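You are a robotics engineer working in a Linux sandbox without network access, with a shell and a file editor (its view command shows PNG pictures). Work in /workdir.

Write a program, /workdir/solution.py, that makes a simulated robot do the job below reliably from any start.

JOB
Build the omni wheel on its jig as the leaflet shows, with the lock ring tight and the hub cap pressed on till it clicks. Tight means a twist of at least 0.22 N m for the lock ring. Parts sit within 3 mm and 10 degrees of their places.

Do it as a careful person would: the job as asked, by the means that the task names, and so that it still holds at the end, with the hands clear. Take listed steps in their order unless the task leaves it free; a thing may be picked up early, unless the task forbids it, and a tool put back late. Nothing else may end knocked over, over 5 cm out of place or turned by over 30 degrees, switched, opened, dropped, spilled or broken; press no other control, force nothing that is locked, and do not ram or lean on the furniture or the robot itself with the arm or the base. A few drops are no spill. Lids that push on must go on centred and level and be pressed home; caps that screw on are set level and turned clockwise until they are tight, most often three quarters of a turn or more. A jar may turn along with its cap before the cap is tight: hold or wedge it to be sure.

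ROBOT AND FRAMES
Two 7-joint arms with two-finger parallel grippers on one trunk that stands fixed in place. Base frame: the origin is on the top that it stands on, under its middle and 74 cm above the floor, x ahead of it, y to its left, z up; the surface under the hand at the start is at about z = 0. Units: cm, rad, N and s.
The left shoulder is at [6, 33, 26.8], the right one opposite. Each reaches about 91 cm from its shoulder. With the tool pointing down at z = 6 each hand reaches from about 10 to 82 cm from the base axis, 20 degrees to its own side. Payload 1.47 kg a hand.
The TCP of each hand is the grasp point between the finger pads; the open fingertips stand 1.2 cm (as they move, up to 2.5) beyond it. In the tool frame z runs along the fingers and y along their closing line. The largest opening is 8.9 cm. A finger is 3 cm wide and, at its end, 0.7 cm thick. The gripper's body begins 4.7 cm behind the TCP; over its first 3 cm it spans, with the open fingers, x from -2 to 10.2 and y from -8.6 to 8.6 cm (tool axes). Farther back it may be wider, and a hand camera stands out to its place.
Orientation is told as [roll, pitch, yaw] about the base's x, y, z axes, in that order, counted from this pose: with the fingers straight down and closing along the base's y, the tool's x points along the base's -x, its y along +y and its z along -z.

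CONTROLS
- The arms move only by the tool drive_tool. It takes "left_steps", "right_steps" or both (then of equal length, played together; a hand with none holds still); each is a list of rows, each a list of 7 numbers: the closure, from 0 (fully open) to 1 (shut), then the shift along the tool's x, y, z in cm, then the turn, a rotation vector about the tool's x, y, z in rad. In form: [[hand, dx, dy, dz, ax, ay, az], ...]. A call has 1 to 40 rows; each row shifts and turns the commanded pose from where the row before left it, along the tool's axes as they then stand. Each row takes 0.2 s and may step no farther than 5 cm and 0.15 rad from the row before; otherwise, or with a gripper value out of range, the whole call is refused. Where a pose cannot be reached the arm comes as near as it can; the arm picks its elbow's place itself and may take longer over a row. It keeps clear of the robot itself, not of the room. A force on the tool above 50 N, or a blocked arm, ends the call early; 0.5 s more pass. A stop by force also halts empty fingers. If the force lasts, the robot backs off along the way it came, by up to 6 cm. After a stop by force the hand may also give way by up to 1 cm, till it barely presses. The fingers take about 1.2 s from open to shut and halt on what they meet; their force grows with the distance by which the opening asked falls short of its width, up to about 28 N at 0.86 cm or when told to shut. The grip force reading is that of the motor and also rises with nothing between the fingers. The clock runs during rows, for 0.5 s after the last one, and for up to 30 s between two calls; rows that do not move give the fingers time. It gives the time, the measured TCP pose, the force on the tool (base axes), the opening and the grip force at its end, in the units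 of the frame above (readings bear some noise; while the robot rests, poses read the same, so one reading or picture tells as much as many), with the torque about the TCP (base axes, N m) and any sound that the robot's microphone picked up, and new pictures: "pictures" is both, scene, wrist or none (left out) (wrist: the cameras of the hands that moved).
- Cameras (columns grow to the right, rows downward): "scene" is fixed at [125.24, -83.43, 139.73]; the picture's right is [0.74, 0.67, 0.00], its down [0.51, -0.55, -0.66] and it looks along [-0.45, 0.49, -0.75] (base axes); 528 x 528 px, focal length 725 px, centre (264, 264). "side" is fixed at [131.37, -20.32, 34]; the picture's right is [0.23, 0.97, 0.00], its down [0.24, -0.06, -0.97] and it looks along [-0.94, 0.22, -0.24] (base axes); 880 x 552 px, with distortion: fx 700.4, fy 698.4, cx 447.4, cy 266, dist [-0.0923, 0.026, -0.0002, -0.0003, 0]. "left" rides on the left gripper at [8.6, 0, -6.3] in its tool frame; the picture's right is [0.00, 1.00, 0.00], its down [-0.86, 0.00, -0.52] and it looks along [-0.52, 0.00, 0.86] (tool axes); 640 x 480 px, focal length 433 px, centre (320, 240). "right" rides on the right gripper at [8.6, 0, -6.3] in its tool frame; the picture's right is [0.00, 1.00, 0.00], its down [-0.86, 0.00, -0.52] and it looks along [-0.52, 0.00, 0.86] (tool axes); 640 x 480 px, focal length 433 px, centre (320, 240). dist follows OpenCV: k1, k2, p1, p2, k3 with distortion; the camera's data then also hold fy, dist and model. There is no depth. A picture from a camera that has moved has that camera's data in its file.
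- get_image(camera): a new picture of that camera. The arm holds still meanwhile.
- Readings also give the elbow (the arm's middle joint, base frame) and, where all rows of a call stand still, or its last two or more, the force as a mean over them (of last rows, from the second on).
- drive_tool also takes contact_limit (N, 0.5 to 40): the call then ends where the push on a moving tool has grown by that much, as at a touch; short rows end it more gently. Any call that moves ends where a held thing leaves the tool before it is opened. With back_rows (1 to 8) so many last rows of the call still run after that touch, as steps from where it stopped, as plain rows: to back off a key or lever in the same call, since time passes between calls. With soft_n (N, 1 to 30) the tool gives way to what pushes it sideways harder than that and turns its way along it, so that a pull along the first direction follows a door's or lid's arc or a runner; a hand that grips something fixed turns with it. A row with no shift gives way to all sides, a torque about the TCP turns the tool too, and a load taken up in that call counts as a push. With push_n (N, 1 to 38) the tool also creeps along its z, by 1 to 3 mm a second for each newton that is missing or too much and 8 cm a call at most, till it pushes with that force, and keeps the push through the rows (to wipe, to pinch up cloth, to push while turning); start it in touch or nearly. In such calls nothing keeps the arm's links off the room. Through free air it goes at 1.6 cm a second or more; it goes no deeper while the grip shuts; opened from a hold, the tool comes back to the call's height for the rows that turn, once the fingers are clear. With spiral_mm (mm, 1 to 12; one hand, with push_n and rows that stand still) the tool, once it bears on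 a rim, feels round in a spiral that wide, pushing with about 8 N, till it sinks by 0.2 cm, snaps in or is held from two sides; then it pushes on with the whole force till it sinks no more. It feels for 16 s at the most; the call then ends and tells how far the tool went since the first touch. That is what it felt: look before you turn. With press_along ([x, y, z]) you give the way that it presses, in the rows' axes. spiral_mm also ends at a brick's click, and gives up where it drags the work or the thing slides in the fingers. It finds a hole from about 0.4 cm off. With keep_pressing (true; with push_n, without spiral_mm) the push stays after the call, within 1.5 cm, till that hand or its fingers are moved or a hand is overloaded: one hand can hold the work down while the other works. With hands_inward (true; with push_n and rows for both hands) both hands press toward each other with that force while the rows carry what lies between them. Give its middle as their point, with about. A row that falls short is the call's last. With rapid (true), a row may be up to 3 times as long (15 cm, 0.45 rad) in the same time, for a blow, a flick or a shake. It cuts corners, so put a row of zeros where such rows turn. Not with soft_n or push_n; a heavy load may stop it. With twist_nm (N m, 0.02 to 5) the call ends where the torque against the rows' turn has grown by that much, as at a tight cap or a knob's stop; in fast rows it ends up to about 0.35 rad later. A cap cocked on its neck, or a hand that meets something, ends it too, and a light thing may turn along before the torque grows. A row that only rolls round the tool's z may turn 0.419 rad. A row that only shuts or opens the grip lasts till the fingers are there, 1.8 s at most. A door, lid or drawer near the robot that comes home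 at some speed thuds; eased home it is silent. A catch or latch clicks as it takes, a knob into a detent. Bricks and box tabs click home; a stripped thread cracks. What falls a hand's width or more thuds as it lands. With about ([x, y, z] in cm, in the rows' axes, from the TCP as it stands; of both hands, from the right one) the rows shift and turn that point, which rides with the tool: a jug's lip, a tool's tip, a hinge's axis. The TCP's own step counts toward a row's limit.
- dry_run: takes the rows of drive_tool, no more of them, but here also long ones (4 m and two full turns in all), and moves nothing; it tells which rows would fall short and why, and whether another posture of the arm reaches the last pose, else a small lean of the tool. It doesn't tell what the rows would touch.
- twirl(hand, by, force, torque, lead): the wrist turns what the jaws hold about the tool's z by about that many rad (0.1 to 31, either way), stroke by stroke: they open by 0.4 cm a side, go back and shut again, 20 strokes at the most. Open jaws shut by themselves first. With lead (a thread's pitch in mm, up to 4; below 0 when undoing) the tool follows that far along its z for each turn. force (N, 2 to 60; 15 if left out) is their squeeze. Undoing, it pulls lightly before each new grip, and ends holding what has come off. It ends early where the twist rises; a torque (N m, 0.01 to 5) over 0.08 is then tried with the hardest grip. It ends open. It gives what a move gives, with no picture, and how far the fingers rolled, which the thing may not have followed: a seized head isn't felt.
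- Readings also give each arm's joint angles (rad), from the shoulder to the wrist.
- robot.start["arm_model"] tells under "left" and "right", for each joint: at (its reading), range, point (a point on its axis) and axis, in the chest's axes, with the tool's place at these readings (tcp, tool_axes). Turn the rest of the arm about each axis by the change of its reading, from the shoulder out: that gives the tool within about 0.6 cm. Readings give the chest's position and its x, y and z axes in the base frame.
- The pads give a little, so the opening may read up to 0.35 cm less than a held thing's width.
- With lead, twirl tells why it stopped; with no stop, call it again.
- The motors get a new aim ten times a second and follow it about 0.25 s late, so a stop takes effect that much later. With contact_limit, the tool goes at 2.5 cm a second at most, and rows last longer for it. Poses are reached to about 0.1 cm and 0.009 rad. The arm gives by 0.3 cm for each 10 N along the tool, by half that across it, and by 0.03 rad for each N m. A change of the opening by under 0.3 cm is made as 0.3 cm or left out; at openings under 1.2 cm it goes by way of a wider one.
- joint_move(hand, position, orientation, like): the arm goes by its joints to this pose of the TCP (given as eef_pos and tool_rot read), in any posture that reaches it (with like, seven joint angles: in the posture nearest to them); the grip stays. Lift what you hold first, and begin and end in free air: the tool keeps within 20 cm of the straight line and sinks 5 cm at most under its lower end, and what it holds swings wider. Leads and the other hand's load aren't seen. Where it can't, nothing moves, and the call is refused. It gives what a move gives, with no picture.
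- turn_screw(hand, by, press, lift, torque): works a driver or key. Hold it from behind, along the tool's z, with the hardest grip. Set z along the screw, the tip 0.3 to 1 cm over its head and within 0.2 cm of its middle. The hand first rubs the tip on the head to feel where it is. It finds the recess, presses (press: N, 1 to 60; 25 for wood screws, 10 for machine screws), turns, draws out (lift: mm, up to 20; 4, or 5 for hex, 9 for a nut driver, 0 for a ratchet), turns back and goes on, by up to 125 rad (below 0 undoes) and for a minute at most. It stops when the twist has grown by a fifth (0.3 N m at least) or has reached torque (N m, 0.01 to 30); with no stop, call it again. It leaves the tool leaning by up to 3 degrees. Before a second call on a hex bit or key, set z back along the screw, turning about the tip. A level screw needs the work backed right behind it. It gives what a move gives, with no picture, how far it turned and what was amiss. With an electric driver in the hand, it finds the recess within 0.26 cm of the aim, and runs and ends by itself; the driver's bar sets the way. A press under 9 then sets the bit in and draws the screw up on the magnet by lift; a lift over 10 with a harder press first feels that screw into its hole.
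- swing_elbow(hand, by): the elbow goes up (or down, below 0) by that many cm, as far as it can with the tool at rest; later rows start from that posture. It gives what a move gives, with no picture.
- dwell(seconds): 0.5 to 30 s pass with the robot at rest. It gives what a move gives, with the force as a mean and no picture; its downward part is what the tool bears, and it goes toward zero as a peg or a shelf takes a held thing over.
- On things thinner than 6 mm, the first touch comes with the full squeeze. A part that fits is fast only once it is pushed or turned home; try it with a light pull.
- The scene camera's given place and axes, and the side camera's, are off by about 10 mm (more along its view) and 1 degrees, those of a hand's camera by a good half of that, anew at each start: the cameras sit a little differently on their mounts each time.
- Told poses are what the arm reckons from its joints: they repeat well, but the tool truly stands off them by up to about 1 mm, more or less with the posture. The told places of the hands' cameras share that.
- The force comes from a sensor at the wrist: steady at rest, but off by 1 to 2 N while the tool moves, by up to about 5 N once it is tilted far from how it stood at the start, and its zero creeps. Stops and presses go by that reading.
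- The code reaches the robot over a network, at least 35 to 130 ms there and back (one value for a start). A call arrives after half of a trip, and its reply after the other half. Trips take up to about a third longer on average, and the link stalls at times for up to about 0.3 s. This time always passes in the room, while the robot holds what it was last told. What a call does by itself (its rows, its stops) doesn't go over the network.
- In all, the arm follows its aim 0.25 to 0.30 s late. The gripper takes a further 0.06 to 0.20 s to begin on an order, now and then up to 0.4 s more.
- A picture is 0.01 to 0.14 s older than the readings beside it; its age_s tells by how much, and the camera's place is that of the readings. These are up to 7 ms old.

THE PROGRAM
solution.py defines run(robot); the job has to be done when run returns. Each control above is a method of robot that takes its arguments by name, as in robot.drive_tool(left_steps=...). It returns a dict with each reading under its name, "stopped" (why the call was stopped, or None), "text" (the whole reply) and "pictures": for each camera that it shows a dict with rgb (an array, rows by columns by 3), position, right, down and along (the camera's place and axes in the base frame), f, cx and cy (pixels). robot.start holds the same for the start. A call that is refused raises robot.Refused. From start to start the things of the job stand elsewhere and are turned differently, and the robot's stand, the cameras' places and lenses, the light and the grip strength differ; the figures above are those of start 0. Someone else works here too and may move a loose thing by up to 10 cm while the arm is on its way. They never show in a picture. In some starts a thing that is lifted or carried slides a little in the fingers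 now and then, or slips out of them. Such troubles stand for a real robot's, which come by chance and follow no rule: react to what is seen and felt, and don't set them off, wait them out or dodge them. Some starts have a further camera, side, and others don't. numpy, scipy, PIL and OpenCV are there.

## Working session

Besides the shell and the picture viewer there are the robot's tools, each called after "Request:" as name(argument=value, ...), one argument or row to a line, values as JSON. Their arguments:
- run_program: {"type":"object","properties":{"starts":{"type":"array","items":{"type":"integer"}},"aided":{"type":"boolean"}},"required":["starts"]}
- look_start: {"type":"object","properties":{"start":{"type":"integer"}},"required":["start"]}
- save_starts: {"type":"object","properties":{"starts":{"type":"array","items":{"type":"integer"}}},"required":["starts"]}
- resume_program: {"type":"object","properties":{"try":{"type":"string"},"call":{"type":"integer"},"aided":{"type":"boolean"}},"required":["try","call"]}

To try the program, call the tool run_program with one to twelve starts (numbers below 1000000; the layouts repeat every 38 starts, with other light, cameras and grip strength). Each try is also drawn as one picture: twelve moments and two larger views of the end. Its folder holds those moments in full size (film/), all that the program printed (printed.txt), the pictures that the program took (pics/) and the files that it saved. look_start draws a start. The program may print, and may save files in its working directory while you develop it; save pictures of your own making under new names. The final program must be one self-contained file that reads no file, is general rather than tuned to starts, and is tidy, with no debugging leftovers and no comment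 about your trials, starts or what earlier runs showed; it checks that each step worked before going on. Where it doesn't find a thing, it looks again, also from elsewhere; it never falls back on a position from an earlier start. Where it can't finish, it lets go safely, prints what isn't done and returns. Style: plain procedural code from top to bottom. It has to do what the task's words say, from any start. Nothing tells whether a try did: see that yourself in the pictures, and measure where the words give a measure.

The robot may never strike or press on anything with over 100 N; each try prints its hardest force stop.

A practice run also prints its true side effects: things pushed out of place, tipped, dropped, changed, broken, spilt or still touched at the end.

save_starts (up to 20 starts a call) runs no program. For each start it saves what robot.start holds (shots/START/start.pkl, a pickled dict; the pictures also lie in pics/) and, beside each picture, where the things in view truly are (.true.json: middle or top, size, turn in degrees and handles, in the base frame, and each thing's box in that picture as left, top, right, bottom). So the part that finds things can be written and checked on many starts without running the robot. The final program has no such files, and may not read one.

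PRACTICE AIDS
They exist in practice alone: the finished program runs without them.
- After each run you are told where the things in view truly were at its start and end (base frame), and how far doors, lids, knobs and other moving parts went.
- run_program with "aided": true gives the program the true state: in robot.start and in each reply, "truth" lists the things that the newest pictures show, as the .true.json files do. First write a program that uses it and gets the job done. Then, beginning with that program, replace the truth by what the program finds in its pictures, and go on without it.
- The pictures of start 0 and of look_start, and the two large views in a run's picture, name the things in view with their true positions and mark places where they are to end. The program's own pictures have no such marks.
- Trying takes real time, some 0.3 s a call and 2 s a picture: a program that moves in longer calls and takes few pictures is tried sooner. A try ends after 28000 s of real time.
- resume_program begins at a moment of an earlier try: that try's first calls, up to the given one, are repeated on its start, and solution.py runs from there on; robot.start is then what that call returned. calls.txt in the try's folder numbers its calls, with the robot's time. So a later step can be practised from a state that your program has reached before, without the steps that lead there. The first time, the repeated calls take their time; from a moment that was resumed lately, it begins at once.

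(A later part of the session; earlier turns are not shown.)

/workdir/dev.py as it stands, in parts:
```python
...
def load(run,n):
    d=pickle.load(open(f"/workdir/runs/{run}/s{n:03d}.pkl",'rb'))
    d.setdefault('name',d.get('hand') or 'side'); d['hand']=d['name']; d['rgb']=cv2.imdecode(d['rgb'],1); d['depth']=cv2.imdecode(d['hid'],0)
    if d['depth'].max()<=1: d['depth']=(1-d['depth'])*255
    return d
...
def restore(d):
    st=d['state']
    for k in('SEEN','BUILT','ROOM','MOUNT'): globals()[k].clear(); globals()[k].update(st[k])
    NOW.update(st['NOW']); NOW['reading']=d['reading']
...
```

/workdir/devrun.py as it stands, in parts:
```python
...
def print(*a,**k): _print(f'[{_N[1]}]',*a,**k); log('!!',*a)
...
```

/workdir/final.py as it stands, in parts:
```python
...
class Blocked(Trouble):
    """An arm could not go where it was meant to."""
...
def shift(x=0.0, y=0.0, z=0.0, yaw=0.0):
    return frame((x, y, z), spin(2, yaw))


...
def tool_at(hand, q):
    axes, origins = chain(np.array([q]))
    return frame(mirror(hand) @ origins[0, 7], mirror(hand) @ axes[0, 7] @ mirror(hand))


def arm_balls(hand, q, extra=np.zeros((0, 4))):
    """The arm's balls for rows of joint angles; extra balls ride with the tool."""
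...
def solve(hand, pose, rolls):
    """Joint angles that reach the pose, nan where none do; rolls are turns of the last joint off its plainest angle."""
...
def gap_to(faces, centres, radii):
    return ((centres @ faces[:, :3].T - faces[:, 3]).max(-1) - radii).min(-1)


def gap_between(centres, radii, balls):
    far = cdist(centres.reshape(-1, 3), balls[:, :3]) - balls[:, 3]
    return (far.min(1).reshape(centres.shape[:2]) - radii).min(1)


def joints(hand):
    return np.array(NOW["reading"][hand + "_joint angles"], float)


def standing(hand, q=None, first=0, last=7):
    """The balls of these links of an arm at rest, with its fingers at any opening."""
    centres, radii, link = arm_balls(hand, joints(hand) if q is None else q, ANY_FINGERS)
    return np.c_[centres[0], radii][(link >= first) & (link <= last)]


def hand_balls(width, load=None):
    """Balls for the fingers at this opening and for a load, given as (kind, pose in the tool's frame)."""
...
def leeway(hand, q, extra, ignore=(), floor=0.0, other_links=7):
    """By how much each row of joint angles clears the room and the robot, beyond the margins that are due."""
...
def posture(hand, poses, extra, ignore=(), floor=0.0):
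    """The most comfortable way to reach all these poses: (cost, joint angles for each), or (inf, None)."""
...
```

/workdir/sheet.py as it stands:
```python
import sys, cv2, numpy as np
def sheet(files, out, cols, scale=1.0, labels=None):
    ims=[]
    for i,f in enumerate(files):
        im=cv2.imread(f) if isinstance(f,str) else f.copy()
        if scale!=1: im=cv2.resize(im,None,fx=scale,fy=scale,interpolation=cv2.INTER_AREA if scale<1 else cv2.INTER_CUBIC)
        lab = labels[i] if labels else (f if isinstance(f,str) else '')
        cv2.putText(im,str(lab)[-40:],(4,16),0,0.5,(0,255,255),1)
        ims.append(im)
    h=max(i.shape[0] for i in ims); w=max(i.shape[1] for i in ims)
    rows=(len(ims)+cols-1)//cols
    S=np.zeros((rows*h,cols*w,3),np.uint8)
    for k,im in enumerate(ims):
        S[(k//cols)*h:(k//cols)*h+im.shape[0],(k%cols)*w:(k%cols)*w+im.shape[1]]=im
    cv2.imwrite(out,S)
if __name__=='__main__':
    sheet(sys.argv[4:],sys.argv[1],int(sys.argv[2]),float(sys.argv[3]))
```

Request:
run_program(
  starts=[2031,2039,2040,2041,2042,2043,2044,2045,2046,2047,2048,2049],
  aided=true,
)

```text
start 2031: the program ran to its end; ended at 750 s after 467 calls; force stops 0; side effects: none; picture: runs/056_start2031/film.png
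truly, at the start (base frame, cm): wheel hub middle [37.1, -25.2, 2.8], turned 31.0 degrees; grooved plate middle [19.3, -2.7, 0.5], turned -59.0 degrees; cover plate middle [26.4, 23.8, 0.7], turned 90.0 degrees; roller middle [56.1, -35.3, 2.4], turned -100.0 degrees; roller middle [63.9, -36.8, 2.4], turned 80.0 degrees; roller middle [56.9, -30.3, 2.4], turned -100.0 degrees; roller middle [64.8, -31.8, 2.4], turned 80.0 degrees; roller middle [57.8, -25.4, 2.4], turned -100.0 degrees; roller middle [65.7, -26.8, 2.4], turned -100.0 degrees; lock ring middle [35.7, -39.9, 0.6], turned 103.0 degrees; hub cap middle [55.4, -13.6, 0.8], turned -175.0 degrees; wheel leaflet middle [64.8, 6.7, 13.3], turned -41.0 degrees; roller board middle [60.9, -31.1, 0.7], turned -10.0 degrees
truly, at the end (base frame, cm): wheel hub middle [39.9, -9.6, 5.3], turned 10.0 degrees; grooved plate middle [40.0, -9.5, 4.1], turned -49.0 degrees; cover plate middle [39.9, -9.5, 5.3], turned 70.0 degrees; roller middle [36.6, -5.5, 4.3], turned -49.0 degrees; roller middle [43.3, -13.5, 4.3], turned 131.0 degrees; roller middle [38.2, -14.4, 4.3], turned -109.0 degrees; roller middle [41.7, -4.6, 4.3], turned -109.0 degrees; roller middle [34.8, -10.5, 4.3], turned 10.0 degrees; roller middle [45.0, -8.6, 4.3], turned 11.0 degrees; lock ring middle [39.9, -9.6, 6.5], turned 133.0 degrees; hub cap middle [39.9, -9.6, 8.2], turned -160.0 degrees; wheel leaflet middle [64.8, 6.7, 13.3], turned -41.0 degrees; roller board middle [60.9, -31.0, 0.7], turned -10.0 degrees
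[467] The wheel is built.

start 2039: the program ran to its end; ended at 733 s after 470 calls; force stops 0; side effects: none; picture: runs/056_start2039/film.png
truly, at the start (base frame, cm): wheel hub middle [24.5, 1.0, 2.8], turned 159.0 degrees; grooved plate middle [42.5, 55.5, 0.5], turned 26.0 degrees; cover plate middle [53.8, 33.2, 0.7], turned -18.0 degrees; roller middle [31.4, -10.9, 2.4], turned -177.0 degrees; roller middle [31.7, -18.9, 2.4], turned 3.0 degrees; roller middle [36.4, -10.6, 2.4], turned -177.0 degrees; roller middle [36.7, -18.6, 2.4], turned 3.0 degrees; roller middle [41.4, -10.3, 2.4], turned -177.0 degrees; roller middle [41.8, -18.3, 2.4], turned -177.0 degrees; lock ring middle [24.9, 31.9, 0.6], turned 126.0 degrees; hub cap middle [42.5, -2.2, 0.8], turned -86.0 degrees; roller board middle [36.6, -14.6, 0.7], turned -87.0 degrees; wheel leaflet middle [66.7, -0.9, 13.3], turned -89.0 degrees
truly, at the end (base frame, cm): wheel hub middle [41.5, 15.0, 5.3], turned 145.0 degrees; grooved plate middle [41.5, 15.0, 4.2], turned -36.0 degrees; cover plate middle [41.5, 15.0, 5.3], turned -35.0 degrees; roller middle [45.7, 12.0, 4.3], turned 145.0 degrees; roller middle [36.8, 12.8, 4.3], turned -156.0 degrees; roller middle [37.3, 18.0, 4.3], turned 144.0 degrees; roller middle [41.0, 9.9, 4.3], turned -95.0 degrees; roller middle [42.0, 20.2, 4.3], turned -96.0 degrees; roller middle [46.2, 17.2, 4.3], turned 24.0 degrees; lock ring middle [41.5, 15.0, 6.5], turned 73.0 degrees; hub cap middle [41.5, 15.0, 8.2], turned -68.0 degrees; wheel leaflet middle [66.7, -0.9, 13.3], turned -89.0 degrees; roller board middle [36.5, -14.6, 0.7], turned -87.0 degrees
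[470] The wheel is built.

start 2040: the program ran to its end; ended at 843 s after 492 calls; force stops 0; side effects: none; picture: runs/056_start2040/film.png
truly, at the start (base frame, cm): wheel hub middle [17.3, -3.3, 2.8], turned 77.0 degrees; grooved plate middle [14.6, 12.1, 0.5], turned 83.0 degrees; cover plate middle [38.9, -0.6, 0.7], turned 174.0 degrees; roller middle [10.5, -48.3, 2.4], turned -154.0 degrees; roller middle [13.9, -55.6, 2.4], turned 26.0 degrees; roller middle [15.0, -46.1, 2.4], turned -154.0 degrees; roller middle [18.4, -53.4, 2.4], turned 26.0 degrees; roller middle [19.5, -44.0, 2.4], turned -154.0 degrees; roller middle [23.0, -51.1, 2.4], turned -154.0 degrees; lock ring middle [2.4, -13.2, 0.6], turned 131.0 degrees; hub cap middle [25.7, -7.7, 0.8], turned -118.0 degrees; roller board middle [16.7, -49.8, 0.7], turned -64.0 degrees; wheel leaflet middle [47.4, -37.3, 13.3], turned -89.0 degrees
truly, at the end (base frame, cm): wheel hub middle [21.5, -20.0, 5.3], turned 25.0 degrees; grooved plate middle [21.5, -20.0, 4.1], turned 85.0 degrees; cover plate middle [21.5, -20.0, 5.3], turned 85.0 degrees; roller middle [21.9, -14.9, 4.3], turned 85.0 degrees; roller middle [21.1, -25.2, 4.3], turned 86.0 degrees; roller middle [16.8, -22.3, 4.3], turned -155.0 degrees; roller middle [17.2, -17.0, 4.3], turned -34.0 degrees; roller middle [25.8, -22.9, 4.3], turned 147.0 degrees; roller middle [26.2, -17.8, 4.3], turned 25.0 degrees; lock ring middle [21.5, -20.0, 6.5], turned 139.0 degrees; hub cap middle [21.5, -20.0, 8.2], turned -132.0 degrees; wheel leaflet middle [47.4, -37.3, 13.3], turned -89.0 degrees; roller board middle [16.6, -49.8, 0.7], turned -64.0 degrees
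[492] The wheel is built.

start 2041: the program ran to its end; ended at 787 s after 493 calls; force stops 0; side effects: none; picture: runs/056_start2041/film.png
truly, at the start (base frame, cm): wheel hub middle [40.6, -14.0, 2.8], turned -104.0 degrees; grooved plate middle [17.5, -3.8, 0.5], turned 178.0 degrees; cover plate middle [35.6, 5.3, 0.7], turned -115.0 degrees; roller middle [30.1, -46.0, 2.4], turned -150.0 degrees; roller middle [34.0, -53.0, 2.4], turned 30.0 degrees; roller middle [34.4, -43.5, 2.4], turned -150.0 degrees; roller middle [38.3, -50.5, 2.4], turned 30.0 degrees; roller middle [38.8, -41.1, 2.4], turned -150.0 degrees; roller middle [42.8, -48.0, 2.4], turned -150.0 degrees; lock ring middle [14.8, -42.2, 0.6], turned 120.0 degrees; hub cap middle [45.6, -26.8, 0.8], turned -134.0 degrees; wheel leaflet middle [59.6, -29.2, 13.3], turned -88.0 degrees
truly, at the end (base frame, cm): wheel hub middle [31.5, -25.0, 5.3], turned -94.0 degrees; grooved plate middle [31.5, -25.0, 4.2], turned -155.0 degrees; cover plate middle [31.5, -25.0, 5.3], turned -154.0 degrees; roller middle [31.1, -30.2, 4.3], turned 86.0 degrees; roller middle [31.9, -19.9, 4.3], turned 85.0 degrees; roller middle [27.3, -22.1, 4.3], turned 146.0 degrees; roller middle [26.8, -27.2, 4.3], turned 26.0 degrees; roller middle [36.1, -22.8, 4.3], turned 25.0 degrees; roller middle [35.8, -28.0, 4.3], turned 146.0 degrees; lock ring middle [31.5, -25.0, 6.5], turned -154.0 degrees; hub cap middle [31.5, -25.0, 8.2], turned -135.0 degrees; wheel leaflet middle [59.6, -29.2, 13.3], turned -88.0 degrees; roller board middle [36.5, -47.0, 0.7], turned -60.0 degrees
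[493] The wheel is built.

start 2042: the program ran to its end; ended at 763 s after 493 calls; force stops 0; side effects: none; picture: runs/056_start2042/film.png
truly, at the start (base frame, cm): wheel hub middle [6.5, 12.8, 2.8], turned -41.0 degrees; grooved plate middle [-7.7, 21.2, 0.5], turned 20.0 degrees; cover plate middle [18.4, 22.0, 0.7], turned 83.0 degrees; roller middle [42.3, -11.1, 2.4], turned -117.0 degrees; roller middle [49.4, -14.8, 2.4], turned 63.0 degrees; roller middle [44.6, -6.6, 2.4], turned -117.0 degrees; roller middle [51.6, -10.4, 2.4], turned 63.0 degrees; roller middle [46.8, -2.2, 2.4], turned -117.0 degrees; roller middle [54.0, -5.8, 2.4], turned -117.0 degrees; lock ring middle [28.1, -23.5, 0.6], turned 96.0 degrees; hub cap middle [48.9, -29.2, 0.8], turned 157.0 degrees; wheel leaflet middle [52.8, 18.9, 13.3], turned -42.0 degrees; roller board middle [48.1, -8.5, 0.7], turned -27.0 degrees
truly, at the end (base frame, cm): wheel hub middle [25.8, 4.6, 5.3], turned -49.0 degrees; grooved plate middle [25.8, 4.6, 4.1], turned -109.0 degrees; cover plate middle [25.8, 4.6, 5.3], turned 71.0 degrees; roller middle [29.2, 0.6, 4.3], turned -50.0 degrees; roller middle [27.5, 9.5, 4.3], turned -109.0 degrees; roller middle [24.1, -0.4, 4.3], turned 71.0 degrees; roller middle [22.4, 8.5, 4.3], turned 131.0 degrees; roller middle [20.6, 3.7, 4.3], turned 11.0 degrees; roller middle [30.9, 5.6, 4.3], turned -169.0 degrees; lock ring middle [25.8, 4.6, 6.5], turned -175.0 degrees; hub cap middle [25.8, 4.6, 8.2], turned -172.0 degrees; wheel leaflet middle [52.8, 18.9, 13.3], turned -42.0 degrees; roller board middle [48.1, -8.5, 0.7], turned -27.0 degrees
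[66] hub: it is not where it seemed to be
[66] hub: no hand reaches it
[493] The wheel is built.

start 2043: the program ran to its end; ended at 717 s after 471 calls; force stops 0; side effects: none; picture: runs/056_start2043/film.png
truly, at the start (base frame, cm): wheel hub middle [52.8, 14.2, 2.8], turned -9.0 degrees; grooved plate middle [72.9, 0.4, 0.5], turned -62.0 degrees; cover plate middle [75.0, -20.6, 0.7], turned 95.0 degrees; roller middle [37.6, 8.8, 2.4], turned 64.0 degrees; roller middle [30.4, 12.3, 2.4], turned -116.0 degrees; roller middle [35.4, 4.2, 2.4], turned 64.0 degrees; roller middle [28.2, 7.8, 2.4], turned -116.0 degrees; roller middle [33.2, -0.3, 2.4], turned 64.0 degrees; roller middle [26.0, 3.2, 2.4], turned 64.0 degrees; lock ring middle [45.6, -17.9, 0.6], turned -94.0 degrees; hub cap middle [27.8, -11.0, 0.8], turned 105.0 degrees; wheel leaflet middle [43.3, -36.0, 13.3], turned 180.0 degrees; roller board middle [31.8, 6.0, 0.7], turned 154.0 degrees
truly, at the end (base frame, cm): wheel hub middle [50.0, -6.5, 5.3], turned -5.0 degrees; grooved plate middle [50.0, -6.5, 4.1], turned -125.0 degrees; cover plate middle [50.0, -6.5, 5.3], turned 115.0 degrees; roller middle [47.8, -1.9, 4.3], turned 114.0 degrees; roller middle [53.0, -2.3, 4.3], turned -125.0 degrees; roller middle [47.1, -10.8, 4.3], turned 55.0 degrees; roller middle [44.8, -6.1, 4.3], turned -6.0 degrees; roller middle [55.1, -7.0, 4.3], turned -5.0 degrees; roller middle [52.2, -11.3, 4.3], turned 115.0 degrees; lock ring middle [50.0, -6.5, 6.5], turned -121.0 degrees; hub cap middle [50.0, -6.5, 8.2], turned 93.0 degrees; roller board middle [31.8, 5.9, 0.7], turned 154.0 degrees; wheel leaflet middle [43.3, -36.0, 13.3], turned 180.0 degrees
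[471] The wheel is built.

start 2044: the program ran to its end; ended at 783 s after 502 calls; force stops 0; side effects: none; picture: runs/056_start2044/film.png
truly, at the start (base frame, cm): wheel hub middle [28.1, -13.9, 2.8], turned -103.0 degrees; grooved plate middle [22.3, 19.0, 0.5], turned -50.0 degrees; cover plate middle [53.7, 30.1, 0.7], turned -27.0 degrees; roller middle [27.8, -24.2, 2.4], turned 158.0 degrees; roller middle [24.6, -31.6, 2.4], turned -22.0 degrees; roller middle [32.4, -26.1, 2.4], turned 158.0 degrees; roller middle [29.3, -33.5, 2.4], turned -22.0 degrees; roller middle [37.0, -28.0, 2.4], turned 158.0 degrees; roller middle [34.0, -35.4, 2.4], turned 158.0 degrees; lock ring middle [27.5, -2.5, 0.6], turned 146.0 degrees; hub cap middle [53.0, -18.8, 0.8], turned -24.0 degrees; wheel leaflet middle [69.6, -11.3, 13.3], turned -92.0 degrees; roller board middle [30.8, -29.8, 0.7], turned -112.0 degrees
truly, at the end (base frame, cm): wheel hub middle [41.5, -5.0, 5.3], turned -95.0 degrees; grooved plate middle [41.5, -5.0, 4.2], turned -94.0 degrees; cover plate middle [41.5, -5.0, 5.3], turned -94.0 degrees; roller middle [45.7, -7.9, 4.3], turned -34.0 degrees; roller middle [37.2, -2.1, 4.3], turned -34.0 degrees; roller middle [41.1, -10.1, 4.3], turned -94.0 degrees; roller middle [36.8, -7.3, 4.3], turned -155.0 degrees; roller middle [41.9, 0.2, 4.3], turned 86.0 degrees; roller middle [46.2, -2.8, 4.3], turned 26.0 degrees; lock ring middle [41.5, -5.0, 6.5], turned 139.0 degrees; hub cap middle [41.5, -5.0, 8.2], turned -24.0 degrees; wheel leaflet middle [69.6, -11.3, 13.3], turned -92.0 degrees; roller board middle [30.8, -29.8, 0.7], turned -112.0 degrees
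[453] hub cap: it has been moved
[502] The wheel is built.

start 2045: the program ran to its end; ended at 748 s after 495 calls; force stops 0; side effects: none; picture: runs/056_start2045/film.png
truly, at the start (base frame, cm): wheel hub middle [15.8, -0.9, 2.8], turned 96.0 degrees; grooved plate middle [29.1, 12.2, 0.5], turned -77.0 degrees; cover plate middle [37.9, 30.4, 0.7], turned -138.0 degrees; roller middle [23.8, -24.3, 2.4], turned -179.0 degrees; roller middle [23.8, -32.3, 2.4], turned 1.0 degrees; roller middle [28.8, -24.2, 2.4], turned -179.0 degrees; roller middle [28.8, -32.2, 2.4], turned 1.0 degrees; roller middle [33.8, -24.1, 2.4], turned -179.0 degrees; roller middle [33.9, -32.1, 2.4], turned -179.0 degrees; lock ring middle [31.3, -13.7, 0.6], turned -66.0 degrees; hub cap middle [41.8, 10.1, 0.8], turned -60.0 degrees; roller board middle [28.8, -28.2, 0.7], turned -89.0 degrees; wheel leaflet middle [68.5, -10.3, 13.3], turned -94.0 degrees
truly, at the end (base frame, cm): wheel hub middle [41.5, -5.0, 5.3], turned 146.0 degrees; grooved plate middle [41.5, -5.1, 4.1], turned -94.0 degrees; cover plate middle [41.5, -5.0, 5.3], turned 146.0 degrees; roller middle [45.8, -7.9, 4.3], turned -33.0 degrees; roller middle [36.9, -7.3, 4.3], turned -154.0 degrees; roller middle [41.2, -10.3, 4.3], turned 86.0 degrees; roller middle [37.2, -2.1, 4.3], turned 146.0 degrees; roller middle [41.9, 0.1, 4.3], turned 86.0 degrees; roller middle [46.2, -2.7, 4.3], turned -154.0 degrees; lock ring middle [41.5, -5.0, 6.5], turned -72.0 degrees; hub cap middle [41.5, -5.0, 8.2], turned -78.0 degrees; wheel leaflet middle [68.5, -10.3, 13.3], turned -94.0 degrees; roller board middle [28.8, -28.2, 0.7], turned -89.0 degrees
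[368] lock ring: it slipped out of the fingers
[495] The wheel is built.

start 2046: the program ran to its end; ended at 727 s after 462 calls; force stops 0; side effects: none; picture: runs/056_start2046/film.png
truly, at the start (base frame, cm): wheel hub middle [40.9, -23.5, 2.8], turned 86.0 degrees; grooved plate middle [27.7, -6.0, 0.5], turned 162.0 degrees; cover plate middle [48.2, -1.8, 0.7], turned 53.0 degrees; roller middle [24.5, -45.5, 2.4], turned 176.0 degrees; roller middle [23.8, -53.5, 2.4], turned -4.0 degrees; roller middle [29.5, -45.9, 2.4], turned 176.0 degrees; roller middle [28.8, -53.8, 2.4], turned -4.0 degrees; roller middle [34.5, -46.3, 2.4], turned 176.0 degrees; roller middle [33.9, -54.2, 2.4], turned 176.0 degrees; lock ring middle [42.2, -42.9, 0.6], turned -105.0 degrees; hub cap middle [29.5, -69.3, 0.8], turned -170.0 degrees; roller board middle [29.2, -49.9, 0.7], turned -94.0 degrees
truly, at the end (base frame, cm): wheel hub middle [31.5, -30.0, 5.3], turned 85.0 degrees; grooved plate middle [31.4, -30.0, 4.2], turned 85.0 degrees; cover plate middle [31.5, -30.0, 5.3], turned 25.0 degrees; roller middle [26.6, -32.1, 4.3], turned 24.0 degrees; roller middle [30.9, -35.2, 4.3], turned 84.0 degrees; roller middle [36.1, -27.9, 4.3], turned -156.0 degrees; roller middle [27.2, -27.0, 4.3], turned 144.0 degrees; roller middle [32.0, -24.8, 4.3], turned -96.0 degrees; roller middle [35.6, -33.0, 4.3], turned -36.0 degrees; lock ring middle [31.5, -30.0, 6.5], turned -113.0 degrees; hub cap middle [31.5, -30.0, 8.2], turned -110.0 degrees; roller board middle [29.1, -49.9, 0.7], turned -94.0 degrees; wheel leaflet middle [60.8, -37.2, 13.3], turned -89.0 degrees
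[40] hub: no hand reaches it
[40] hub: no hand reaches it
[40] hub: no hand reaches it
[462] The wheel is built.

start 2047: the program ran to its end; ended at 1146 s after 617 calls; force stops 0; side effects: none; picture: runs/056_start2047/film.png
truly, at the start (base frame, cm): wheel hub middle [15.0, 8.8, 2.8], turned 9.0 degrees; grooved plate middle [-4.3, 15.8, 0.5], turned 52.0 degrees; cover plate middle [19.2, 26.2, 0.7], turned -153.0 degrees; roller middle [46.5, -17.3, 2.4], turned -148.0 degrees; roller middle [50.6, -24.2, 2.4], turned 32.0 degrees; roller middle [50.7, -14.7, 2.4], turned -148.0 degrees; roller middle [54.9, -21.5, 2.4], turned 32.0 degrees; roller middle [55.0, -12.1, 2.4], turned -148.0 degrees; roller middle [59.2, -18.9, 2.4], turned -148.0 degrees; lock ring middle [42.5, 7.1, 0.6], turned 163.0 degrees; hub cap middle [19.7, -24.8, 0.8], turned -158.0 degrees; wheel leaflet middle [55.3, 18.3, 13.3], turned -45.0 degrees; roller board middle [52.8, -18.1, 0.7], turned -58.0 degrees
truly, at the end (base frame, cm): wheel hub middle [29.3, 1.1, 5.3], turned 70.0 degrees; grooved plate middle [29.4, 1.1, 4.1], turned 8.0 degrees; cover plate middle [29.3, 1.1, 5.3], turned 69.0 degrees; roller middle [24.3, 0.4, 4.3], turned -172.0 degrees; roller middle [27.4, -3.7, 4.3], turned -112.0 degrees; roller middle [32.5, -3.0, 4.3], turned -52.0 degrees; roller middle [26.1, 5.2, 4.3], turned -53.0 degrees; roller middle [34.5, 1.8, 4.3], turned -173.0 degrees; roller middle [31.3, 5.9, 4.3], turned -113.0 degrees; lock ring middle [29.3, 1.1, 6.5], turned 136.0 degrees; hub cap middle [29.3, 1.1, 8.2], turned -144.0 degrees; wheel leaflet middle [55.3, 18.3, 13.3], turned -45.0 degrees; roller board middle [52.7, -18.2, 0.7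], turned -58.0 degrees
[94] grooved plate: no free way for the right arm
[94] grooved plate: no free way for the right arm
[95] grooved plate: no free way for the left arm
[95] grooved plate: no free way for the left arm
[103] grooved plate: it is not where it seemed to be
[164] grooved plate: no free way for the right arm
[561] hub cap: no free way for the left arm
[561] hub cap: no free way for the left arm
[580] hub cap: it is not to be seen there
[617] The wheel is built.

start 2048: the program ran to its end; ended at 707 s after 462 calls; force stops 0; side effects: none; picture: runs/056_start2048/film.png
truly, at the start (base frame, cm): wheel hub middle [42.2, -30.2, 2.8], turned -128.0 degrees; grooved plate middle [22.0, 11.5, 0.5], turned -73.0 degrees; cover plate middle [52.0, 15.4, 0.7], turned 161.0 degrees; roller middle [18.1, -43.4, 2.4], turned -146.0 degrees; roller middle [22.4, -50.1, 2.4], turned 34.0 degrees; roller middle [22.2, -40.6, 2.4], turned -146.0 degrees; roller middle [26.6, -47.4, 2.4], turned 34.0 degrees; roller middle [26.4, -37.9, 2.4], turned -146.0 degrees; roller middle [30.8, -44.5, 2.4], turned -146.0 degrees; lock ring middle [22.2, -6.1, 0.6], turned -84.0 degrees; hub cap middle [43.6, -44.4, 0.8], turned -98.0 degrees; wheel leaflet middle [64.8, -18.7, 13.3], turned -90.0 degrees
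truly, at the end (base frame, cm): wheel hub middle [36.5, -15.0, 5.3], turned -95.0 degrees; grooved plate middle [36.5, -15.0, 4.1], turned -95.0 degrees; cover plate middle [36.5, -15.0, 5.3], turned 145.0 degrees; roller middle [32.2, -12.0, 4.3], turned -34.0 degrees; roller middle [31.8, -17.1, 4.3], turned 25.0 degrees; roller middle [37.0, -9.8, 4.3], turned 85.0 degrees; roller middle [36.0, -20.1, 4.3], turned 85.0 degrees; roller middle [40.7, -17.9, 4.3], turned -35.0 degrees; roller middle [41.2, -12.8, 4.3], turned 25.0 degrees; lock ring middle [36.5, -15.0, 6.5], turned -148.0 degrees; hub cap middle [36.5, -15.0, 8.2], turned -52.0 degrees; wheel leaflet middle [64.8, -18.7, 13.3], turned -90.0 degrees; roller board middle [24.4, -44.0, 0.7], turned -57.0 degrees
[462] The wheel is built.

start 2049: the program ran to its end; ended at 893 s after 526 calls; force stops 0; side effects: none; picture: runs/056_start2049/film.png
truly, at the start (base frame, cm): wheel hub middle [25.8, -13.4, 2.8], turned -164.0 degrees; grooved plate middle [-4.7, 14.7, 0.5], turned -140.0 degrees; cover plate middle [18.0, 24.6, 0.7], turned -72.0 degrees; roller middle [39.6, -17.7, 2.4], turned -138.0 degrees; roller middle [44.9, -23.8, 2.4], turned 42.0 degrees; roller middle [43.4, -14.4, 2.4], turned -138.0 degrees; roller middle [48.6, -20.4, 2.4], turned 42.0 degrees; roller middle [47.1, -11.1, 2.4], turned -138.0 degrees; roller middle [52.4, -17.0, 2.4], turned -138.0 degrees; lock ring middle [16.1, -20.0, 0.6], turned 71.0 degrees; hub cap middle [45.7, 0.5, 0.8], turned 104.0 degrees; wheel leaflet middle [54.4, 16.1, 13.3], turned -40.0 degrees; roller board middle [46.0, -17.4, 0.7], turned -48.0 degrees
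truly, at the end (base frame, cm): wheel hub middle [25.8, 4.6, 5.3], turned -169.0 degrees; grooved plate middle [25.8, 4.6, 4.1], turned -49.0 degrees; cover plate middle [25.8, 4.6, 5.3], turned 11.0 degrees; roller middle [29.1, 0.6, 4.3], turned -50.0 degrees; roller middle [22.5, 8.6, 4.3], turned -49.0 degrees; roller middle [31.0, 5.5, 4.3], turned -170.0 degrees; roller middle [20.7, 3.6, 4.3], turned 11.0 degrees; roller middle [24.1, -0.3, 4.3], turned 70.0 degrees; roller middle [27.6, 9.5, 4.3], turned -109.0 degrees; lock ring middle [25.8, 4.6, 6.5], turned 71.0 degrees; hub cap middle [25.8, 4.6, 8.2], turned 89.0 degrees; wheel leaflet middle [54.4, 16.1, 13.3], turned -40.0 degrees; roller board middle [45.9, -17.5, 0.7], turned -48.0 degrees
[103] grooved plate: no free way for the left arm
[103] grooved plate: no free way for the left arm
[107] grooved plate: it is not where it seemed to be
[111] grooved plate: it is not where it seemed to be
[526] The wheel is built.
```

```bash
cd /workdir; for s in 2047 2049; do echo == $s; grep -n "no free way" -B1 runs/056_start$s/log.txt | grep -v "^--" | cut -c1-210; done; cat fake.py | head -60; grep -c "no free way" runs/038*/log.txt runs/037*/log.txt runs/047*/log.txt 2>/dev/null | grep -v ":0"
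```

```text
== 2047
36-[85 t=172 r=213] plan_grip grooved plate (-6.03 18.28 0.00 y51.6 t0.0) right lean -0.00 direct True q [ 0.94  0.79  0.94  1.95 -0.86  0.86 -1.16]
37:[94 t=190 r=236] !! grooved plate: no free way for the right arm
38-[94 t=190 r=237] plan_grip grooved plate (-6.03 18.28 0.00 y51.6 t0.0) right lean -0.00 direct True q [ 1.02  0.72  0.84  1.97 -0.76  0.8  -2.26]
39:[94 t=190 r=249] !! grooved plate: no free way for the right arm
40-[94 t=190 r=252] plan_grip grooved plate (-2.13 5.01 0.00 y45.8 t0.0) left lean 0.60 direct False q [ 1.6  -0.14  0.79  2.89 -0.99  0.62  2.51]
41:[95 t=208 r=273] !! grooved plate: no free way for the left arm
42-[95 t=208 r=276] plan_grip grooved plate (-2.13 5.01 0.00 y45.8 t0.0) left lean 0.60 direct False q [ 1.6  -0.14  0.79  2.89 -0.99  0.62  2.51]
43:[95 t=208 r=289] !! grooved plate: no free way for the left arm
63-[163 t=346 r=405] seen_in_hand 0.81 ()
64:[164 t=348 r=413] !! grooved plate: no free way for the right arm
370-[558 t=1007 r=1223] plan_grip hub cap (20.09 -24.78 0.00 y0.0 t0.0) left lean 0.00 direct True q [ 1.33  0.67 -0.    1.69  0.    0.78  0.81]
371:[561 t=1014 r=1242] !! hub cap: no free way for the left arm
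372-[561 t=1014 r=1248] plan_grip hub cap (20.09 -24.78 0.00 y0.0 t0.0) left lean 0.00 direct True q [ 1.33  0.67 -0.    1.69  0.    0.78  0.81]
373:[561 t=1014 r=1264] !! hub cap: no free way for the left arm
== 2049
39-[100 t=186 r=216] plan_grip grooved plate (-4.67 14.69 0.00 y39.7 t0.0) left lean 0.00 direct True q [ 2.81 -0.54 -1.07  3.08 -0.99  0.57  2.89]
40:[103 t=193 r=238] !! grooved plate: no free way for the left arm
41-[103 t=193 r=241] plan_grip grooved plate (-4.58 14.72 0.00 y40.1 t0.0) left lean -0.00 direct True q [ 2.81 -0.55 -1.07  3.08 -0.99  0.58 -0.25]
42:[103 t=193 r=259] !! grooved plate: no free way for the left arm
# quick syntax/flow check without the simulator
from dev import *
import dev,time
st=start(0)
class R:
    start=st
    class Refused(Exception): pass
    def __getattr__(s,k): raise KeyboardInterrupt(k)
t=time.time()
try: survey(R())
except KeyboardInterrupt as e: print('first call',e,time.time()-t)
for k,v in SEEN.items(): print(k,[(round(s,2),p[:2,3].round(0)) for s,p in v])
runs/037_start120/log.txt:1
runs/047_start1920/log.txt:1
```

```bash
cd /workdir; cat > t30.py <<'E'
from dev import *
import glob,time,sys
def state(run,call):
    fs=sorted(glob.glob(f'runs/{run}/s*.pkl')); n=[i+1 for i,f in enumerate(fs) if pickle.load(open(f,'rb'))['call']<=call][-1]
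    d=load(run,n); restore(d); NOW['reading']=dict(d['reading'])
    J=pickle.load(open(f'runs/{run}/jm.pkl','rb'))
    for r in J:
        if d['call']<r['n']<=call and r['ok']: NOW['reading'][r['hand']+'_joint angles']=r['q1']; ROOM.clear(); ROOM.update(r['room'])
    return d
def why(hand,q,extra,floor=FLIGHT):
    centres, radii, link = arm_balls(hand, q, extra); m=link>=2; body,size=centres[:,m],radii[m]
    g={'floor':(body[...,2]-size).min(1)-floor,'mast':gap_between(body,size,MAST_BALLS)-.8,'other':gap_between(body,size,standing(OTHER[hand]))-2.6}
    g.update({str(n):gap_to(f,body,size) for n,f in ROOM.items()})
    for i,(outer, inner) in enumerate(((link >= 6, link <= 3), (link == 5, link <= 1))):
        far = np.linalg.norm(centres[:, outer, None] - centres[:, None, inner], axis=3)
        g['self%d'%i]=(far - radii[outer, None] - radii[inner]).min((1, 2)) - 0.5
    return ', '.join('%s %.1f'%(k,v.min()) for k,v in sorted(g.items(),key=lambda kv:kv[1].min())[:3])
CASES=[('056_start2047',94,'right',[0.94,0.79,0.94,1.95,-0.86,0.86,-1.16],8.2),('056_start2047',95,'left',[1.6,-0.14,0.79,2.89,-0.99,0.62,2.51],6.2),
('056_start2047',561,'left',[1.33,0.67,0,1.69,0,0.78,0.81],4.5),('056_start2049',103,'left',[2.81,-0.54,-1.07,3.08,-0.99,0.57,2.89],8.2)]
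if __name__=='__main__':
  for run,call,h,q,w in CASES:
    state(run,call); ex=hand_balls(w); q=np.array(q)
    print(run,call,h,'\n from',joints(h),tool_at(h,joints(h))[:3,3],'other',joints(OTHER[h]),tool_at(OTHER[h],joints(OTHER[h]))[:3,3],'\n to',q,tool_at(h,q)[:3,3])
    print('  start',why(h,joints(h),ex)); print('  goal',why(h,q,ex))
    for a in np.linspace(0,1,9)[1:-1]: print('    ',why(h,joints(h)+a*(q-joints(h)),ex))
E
python3 t30.py; sed -n 57,68p runs/056_start2047/log.txt | grep -v "  fit" | cut -c1-200
```

```text
056_start2047 94 right 
 from [ 2.302 -0.449  0.033  1.098  0.021  2.494 -1.646] [ -4.419 -23.442  62.744] other [-2.     0.2    0.     1.8    0.     1.142  1.6  ] [-16.029  81.134  22.587] 
 to [ 0.94  0.79  0.94  1.95 -0.86  0.86 -1.16] [-5.634 18.597  2.182]
  start mast 11.8, self0 12.5, floor 15.3
  goal floor -5.6, mast 2.2, other 3.8
     mast 2.3, floor 15.3, self0 16.1
     mast -7.8, floor 15.3, self0 20.0
     mast -6.2, floor 15.3, right 20.3
     mast -2.0, other 13.3, floor 15.3
     mast -3.1, other 7.2, floor 15.3
     mast -2.3, other 3.6, floor 6.8
     floor -0.9, mast 0.1, other 3.2
056_start2047 95 left 
 from [-2.     0.2    0.     1.8    0.     1.142  1.6  ] [-16.029  81.134  22.587] other [ 2.302 -0.449  0.033  1.098  0.021  2.494 -1.646] [ -4.419 -23.442  62.744] 
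 to [ 1.6  -0.14  0.79  2.89 -0.99  0.62  2.51] [-6.288  8.751  3.214]
  start wall 8.5, floor 14.3, leaflet 15.5
  goal floor -5.5, mast 0.8, self0 3.9
     wall -10.5, floor 11.3, leaflet 13.9
     wall -19.1, floor 8.6, leaflet 15.9
     wall -13.9, leaflet 3.3, floor 6.2
     leaflet -7.6, wall 0.6, floor 3.8
     floor 1.4, leaflet 5.2, ('built', 'hub', np.float64(4.89)) 6.6
     floor -0.9, ('built', 'hub', np.float64(3.44)) 1.2, ('built', 'hub', np.float64(3.09)) 1.2
     mast -5.4, floor -3.2, self0 8.5
056_start2047 561 left 
 from [-2.314  0.202 -0.094  1.799  0.017  1.143  1.588] [-33.08   68.697  22.555] other [ 1.4   -0.45   0.     1.1    0.     2.492 -1.6  ] [  8.403 -19.065  62.743] 
 to [1.33 0.67 0.   1.69 0.   0.78 0.81] [ 20.207 -24.857   2.987]
  start floor 13.9, leaflet 17.8, left 20.3
  goal floor -5.6, other 3.0, right 4.0
     wall 5.0, floor 11.7, leaflet 14.8
     wall -14.3, floor 9.4, leaflet 14.0
     wall -26.5, floor 7.0, leaflet 16.9
     wall -27.7, floor 4.6, leaflet 10.5
     wall -18.6, leaflet 1.3, floor 2.1
     leaflet -7.7, floor -0.5, wall 2.8
     floor -3.0, ('loose', 'board', 0) 2.3, ('built', 'jig', np.float64(1.03)) 6.9
056_start2049 103 left 
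 from [-2.128  0.202 -0.079  1.796  0.017  1.147  1.585] [-25.164  75.776  22.638] other [0.2   0.2   0.    1.8   0.    1.142 1.6  ] [ 57.88  -22.483  22.587] 
 to [ 2.81 -0.54 -1.07  3.08 -0.99  0.57  2.89] [-4.641 14.491  2.079]
  start wall 8.2, floor 14.9, leaflet 17.8
  goal floor -5.7, mast 1.5, self0 2.8
     wall -10.9, floor 13.5, leaflet 13.9
     wall -21.5, floor 11.9, leaflet 13.5
     wall -22.6, floor 9.7, leaflet 14.3
     wall -12.8, leaflet 0.2, floor 6.9
     leaflet -7.9, floor 3.6, wall 3.8
     floor 0.0, ('built', 'hub', np.float64(5.6)) 4.6, ('built', 'hub', np.float64(1.2)) 4.9
     floor -3.3, mast 0.7, ('built', 'jig', np.float64(1.03)) 2.9
[153 t=331 r=389] fit_round grooved plate [34] (-4.36 15.70 0.00 y51.5 t0.0) 0.84 mid [-4.36 15.7   0.45] tilt 0 truth [([-4.3, 15.8, 0.5], 0)] [52.0]
[153 t=331 r=391] plan_grip grooved plate (-4.36 15.70 0.00 y51.5 t0.0) right lean 0.00 direct True q [ 1.13  0.55  0.66  2.11 -0.55  0.66  0.74]
[158 t=340 r=397] fit_round grooved plate [34, 35] (-4.32 15.74 -0.09 y51.6 t0.0) 0.79 mid [-4.32 15.74  0.36] tilt 0 truth [([-4.3, 15.8, 0.5], 0)] [52.0]
[163 t=346 r=405] seen_in_hand 0.81 ()
[164 t=348 r=413] !! grooved plate: no free way for the right arm
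[171 t=368 r=454]     drive_tool {'contact_limit': 3} (19.92 -10.28 2.11 y30.1 t0.1) F [-0.1, 0.1, 0.6] T [0.03, 0.07, 0.0] stopped in row 10 (right hand): touch
[173 t=371 r=457] let_go (19.95 -10.29 0.05 y0.1 t0.2) up 1.00 tool (19.92 -10.26 2.18 y30.1 t0.1)
[186 t=388 r=482] judge grooved plate False None
```

```bash
cd /workdir; cat > t31.py <<'E'
from t30 import *
import dev
def route2(hand, goal, extra):
    start = joints(hand)
    ends = np.array([start, goal])
    at_ends = leeway(hand, ends, extra, floor=FLIGHT)
    if at_ends[1] < -0.7:
        raise Blocked(f"there is no room for the {hand} arm")
    weights = np.array([1, 1.2, 0.7, 0.8, 0.4, 0.4, 0.15])

    def spare(q, margin):
        needed = np.minimum((at_ends - 0.2 + 4 * cdist(q * weights, ends * weights)).min(1), margin)
        return leeway(hand, q, extra, floor=FLIGHT) - needed

    def free(a, b, margin):
        line = np.linspace(a, b, int(np.linalg.norm((b - a) * weights) / 0.025) + 2)
        return all(spare(some, margin).min() >= 0 for some in (line[::6], line))

    for spread, margin, number in PASSES:
        margin = margin if margin > 0.3 else min(margin, at_ends.min() - 0.15)
        if free(start, goal, margin):
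            return [goal]
        nodes = start + DICE.uniform(-0.3, 1.3, (number, 1)).clip(0, 1) * (goal - start)
        nodes += DICE.normal(0, spread, nodes.shape) * DICE.uniform(0.3, 1, (number, 1))
        raised = nodes[::3]
        raised[:, 1], raised[:, 3] = DICE.uniform(-0.7, 0.7, len(raised)), DICE.uniform(0.8, 2.3, len(raised))
        raised[:, 5] = np.pi - raised[:, 1] - raised[:, 3]
        nodes = nodes.clip(LIMITS[:, 0] + 0.1, LIMITS[:, 1] - 0.1)
        nodes = np.vstack([ends, nodes[spare(nodes, margin) > 0.5]])
        length = cdist(nodes * weights, nodes * weights) ** 2 + 0.2
        good = set()
        for _ in range(200):
            total, before = dijkstra(length, indices=1, return_predecessors=True)
            if not np.isfinite(total[0]):
                break
            path = [0]
            while path[-1] != 1:
                path.append(before[path[-1]])
            for a, b in set(zip(path, path[1:])) - good:
                if free(nodes[a], nodes[b], margin):
                    good.add((a, b))
                else:
                    length[a, b] = length[b, a] = 0
            if good >= set(zip(path, path[1:])):
                way = [0]
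                while way[-1] != 1:
                    way.append(next(b for b in path[::-1] if free(nodes[way[-1]], nodes[b], margin)))
                return list(nodes[way[1:]])
    raise Blocked(f"no free way for the {hand} arm")
PASSES=((0.15,2.0,260),(0.35,1.2,260),(0.7,1.2,600),(0.7,0.3,600))
def L(h,way): 
    p=np.array([joints(h)]+way); return np.linalg.norm(np.diff(p,axis=0)*[1,1.2,.7,.8,.4,.4,.15],axis=1).sum()
if __name__=='__main__':
  for run,call,h,q,w in CASES:
    state(run,call); ex=hand_balls(w); q=np.array(q)
    if call in(94,95,103,561): q=posture(h,[shift(z=9)@tool_at(h,q)],ex)[1][0] if 0 else min((x for x in solve(h,shift(z=9)@tool_at(h,q),np.arange(0,6.28,.02)) if np.isfinite(x).all()),key=lambda x:np.abs(x-q).sum())
    print(run,call,why(h,q,ex))
    for f in(route,route2):
        o=[]
        for i in range(4):
            t=time.time()
            try: way=f(h,q,ex); o.append('%d legs %.1f (%.1fs)'%(len(way),L(h,way),time.time()-t))
            except Blocked as e: o.append('FAIL (%.1fs)'%(time.time()-t))
        print('  ',f.__name__,o)
E
python3 t31.py
```

```text
056_start2047 94 mast 2.3, floor 3.4, other 3.9
   route ['3 legs 3.1 (7.2s)', '3 legs 3.0 (4.2s)', '2 legs 3.0 (4.4s)', '2 legs 2.8 (3.7s)']
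   route2 ['5 legs 3.4 (1.2s)', '4 legs 2.9 (1.0s)', '5 legs 3.5 (1.2s)', '3 legs 3.0 (1.1s)']
056_start2047 95 mast 0.5, floor 3.5, self0 4.8
   route ['FAIL (11.1s)', 'FAIL (11.0s)', 'FAIL (10.9s)', 'FAIL (12.7s)']
   route2 ['6 legs 6.0 (0.5s)', '5 legs 6.2 (0.9s)', '5 legs 6.1 (0.7s)', '5 legs 6.3 (3.6s)']
056_start2047 561 other 3.1, floor 3.4, right 8.4
   route ['FAIL (16.6s)', 'FAIL (17.0s)', 'FAIL (17.4s)', 'FAIL (18.3s)']
   route2 ['3 legs 4.8 (0.2s)', '3 legs 4.8 (0.3s)', '3 legs 4.6 (0.2s)', '3 legs 4.7 (0.2s)']
056_start2049 103 mast 2.8, floor 3.3, leaflet 5.0
   route ['FAIL (20.9s)', 'FAIL (21.1s)', 'FAIL (20.2s)', 'FAIL (20.2s)']
   route2 ['5 legs 6.4 (2.1s)', '7 legs 6.6 (2.7s)', '4 legs 6.5 (4.6s)', '5 legs 6.5 (2.2s)']
```

```bash
cd /workdir; cat > t32.py <<'E'
from t31 import *
rng=np.random.default_rng(int(sys.argv[1]))
runs=sorted(glob.glob('runs/056_*'))+sorted(glob.glob('runs/047_*'))
R={'route':[], 'route2':[]}; t0=time.time()
while time.time()-t0<400:
    run=runs[rng.integers(len(runs))]; J=[r for r in pickle.load(open(run+'/jm.pkl','rb')) if r['ok']]
    a=J[rng.integers(len(J))]; h=a['hand']; B=[r for r in J if r['hand']==h]; b=B[rng.integers(len(B))]
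    ROOM.clear(); ROOM.update(a['room']); NOW['reading']={h+'_joint angles':a['q0'],OTHER[h]+'_joint angles':a['other']}
    ex=hand_balls(a['w'],a['load'])
    if leeway(h,np.array([a['q0'],b['q1']]),ex,floor=FLIGHT).min()<0: continue
    if leeway(h,np.linspace(a['q0'],b['q1'],30),ex,floor=FLIGHT).min()>0: continue
    for f in(route,route2):
        t=time.time()
        try:
            way=f(h,b['q1'],ex); p=[a['q0']]+way
            gap=min(leeway(h,np.linspace(x,y,60),ex,floor=FLIGHT).min() for x,y in zip(p,p[1:]))
            R[f.__name__].append((1,L(h,way),len(way),time.time()-t,gap))
        except Blocked: R[f.__name__].append((0,np.nan,np.nan,time.time()-t,np.nan))
A,B=np.array(R['route']),np.array(R['route2']); both=(A[:,0]>0)&(B[:,0]>0)
print(len(A),'ok',A[:,0].sum(),B[:,0].sum(),'only old',((A[:,0]>0)&(B[:,0]==0)).sum()); print(A[both].mean(0),B[both].mean(0),'min gap',np.nanmin(A[:,4]),np.nanmin(B[:,4]),'time',A[:,3].mean(),B[:,3].mean())
E
export OMP_NUM_THREADS=1; python3 t32.py 1 & python3 t32.py 2; wait
```

```text
130 ok 130.0 130.0 only old 0
[1.    3.101 2.469 2.65  3.49 ] [1.    2.651 2.685 0.311 2.687] min gap 0.07162609877462933 0.07162609877462933 time 2.6501380425233108 0.3107003065255972
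138 ok 138.0 138.0 only old 0
[1.    2.795 2.391 2.426 2.879] [1.    2.436 2.486 0.41  2.529] min gap 0.07162609877462933 0.07162609877462933 time 2.425888933997223 0.4099470601565596
```

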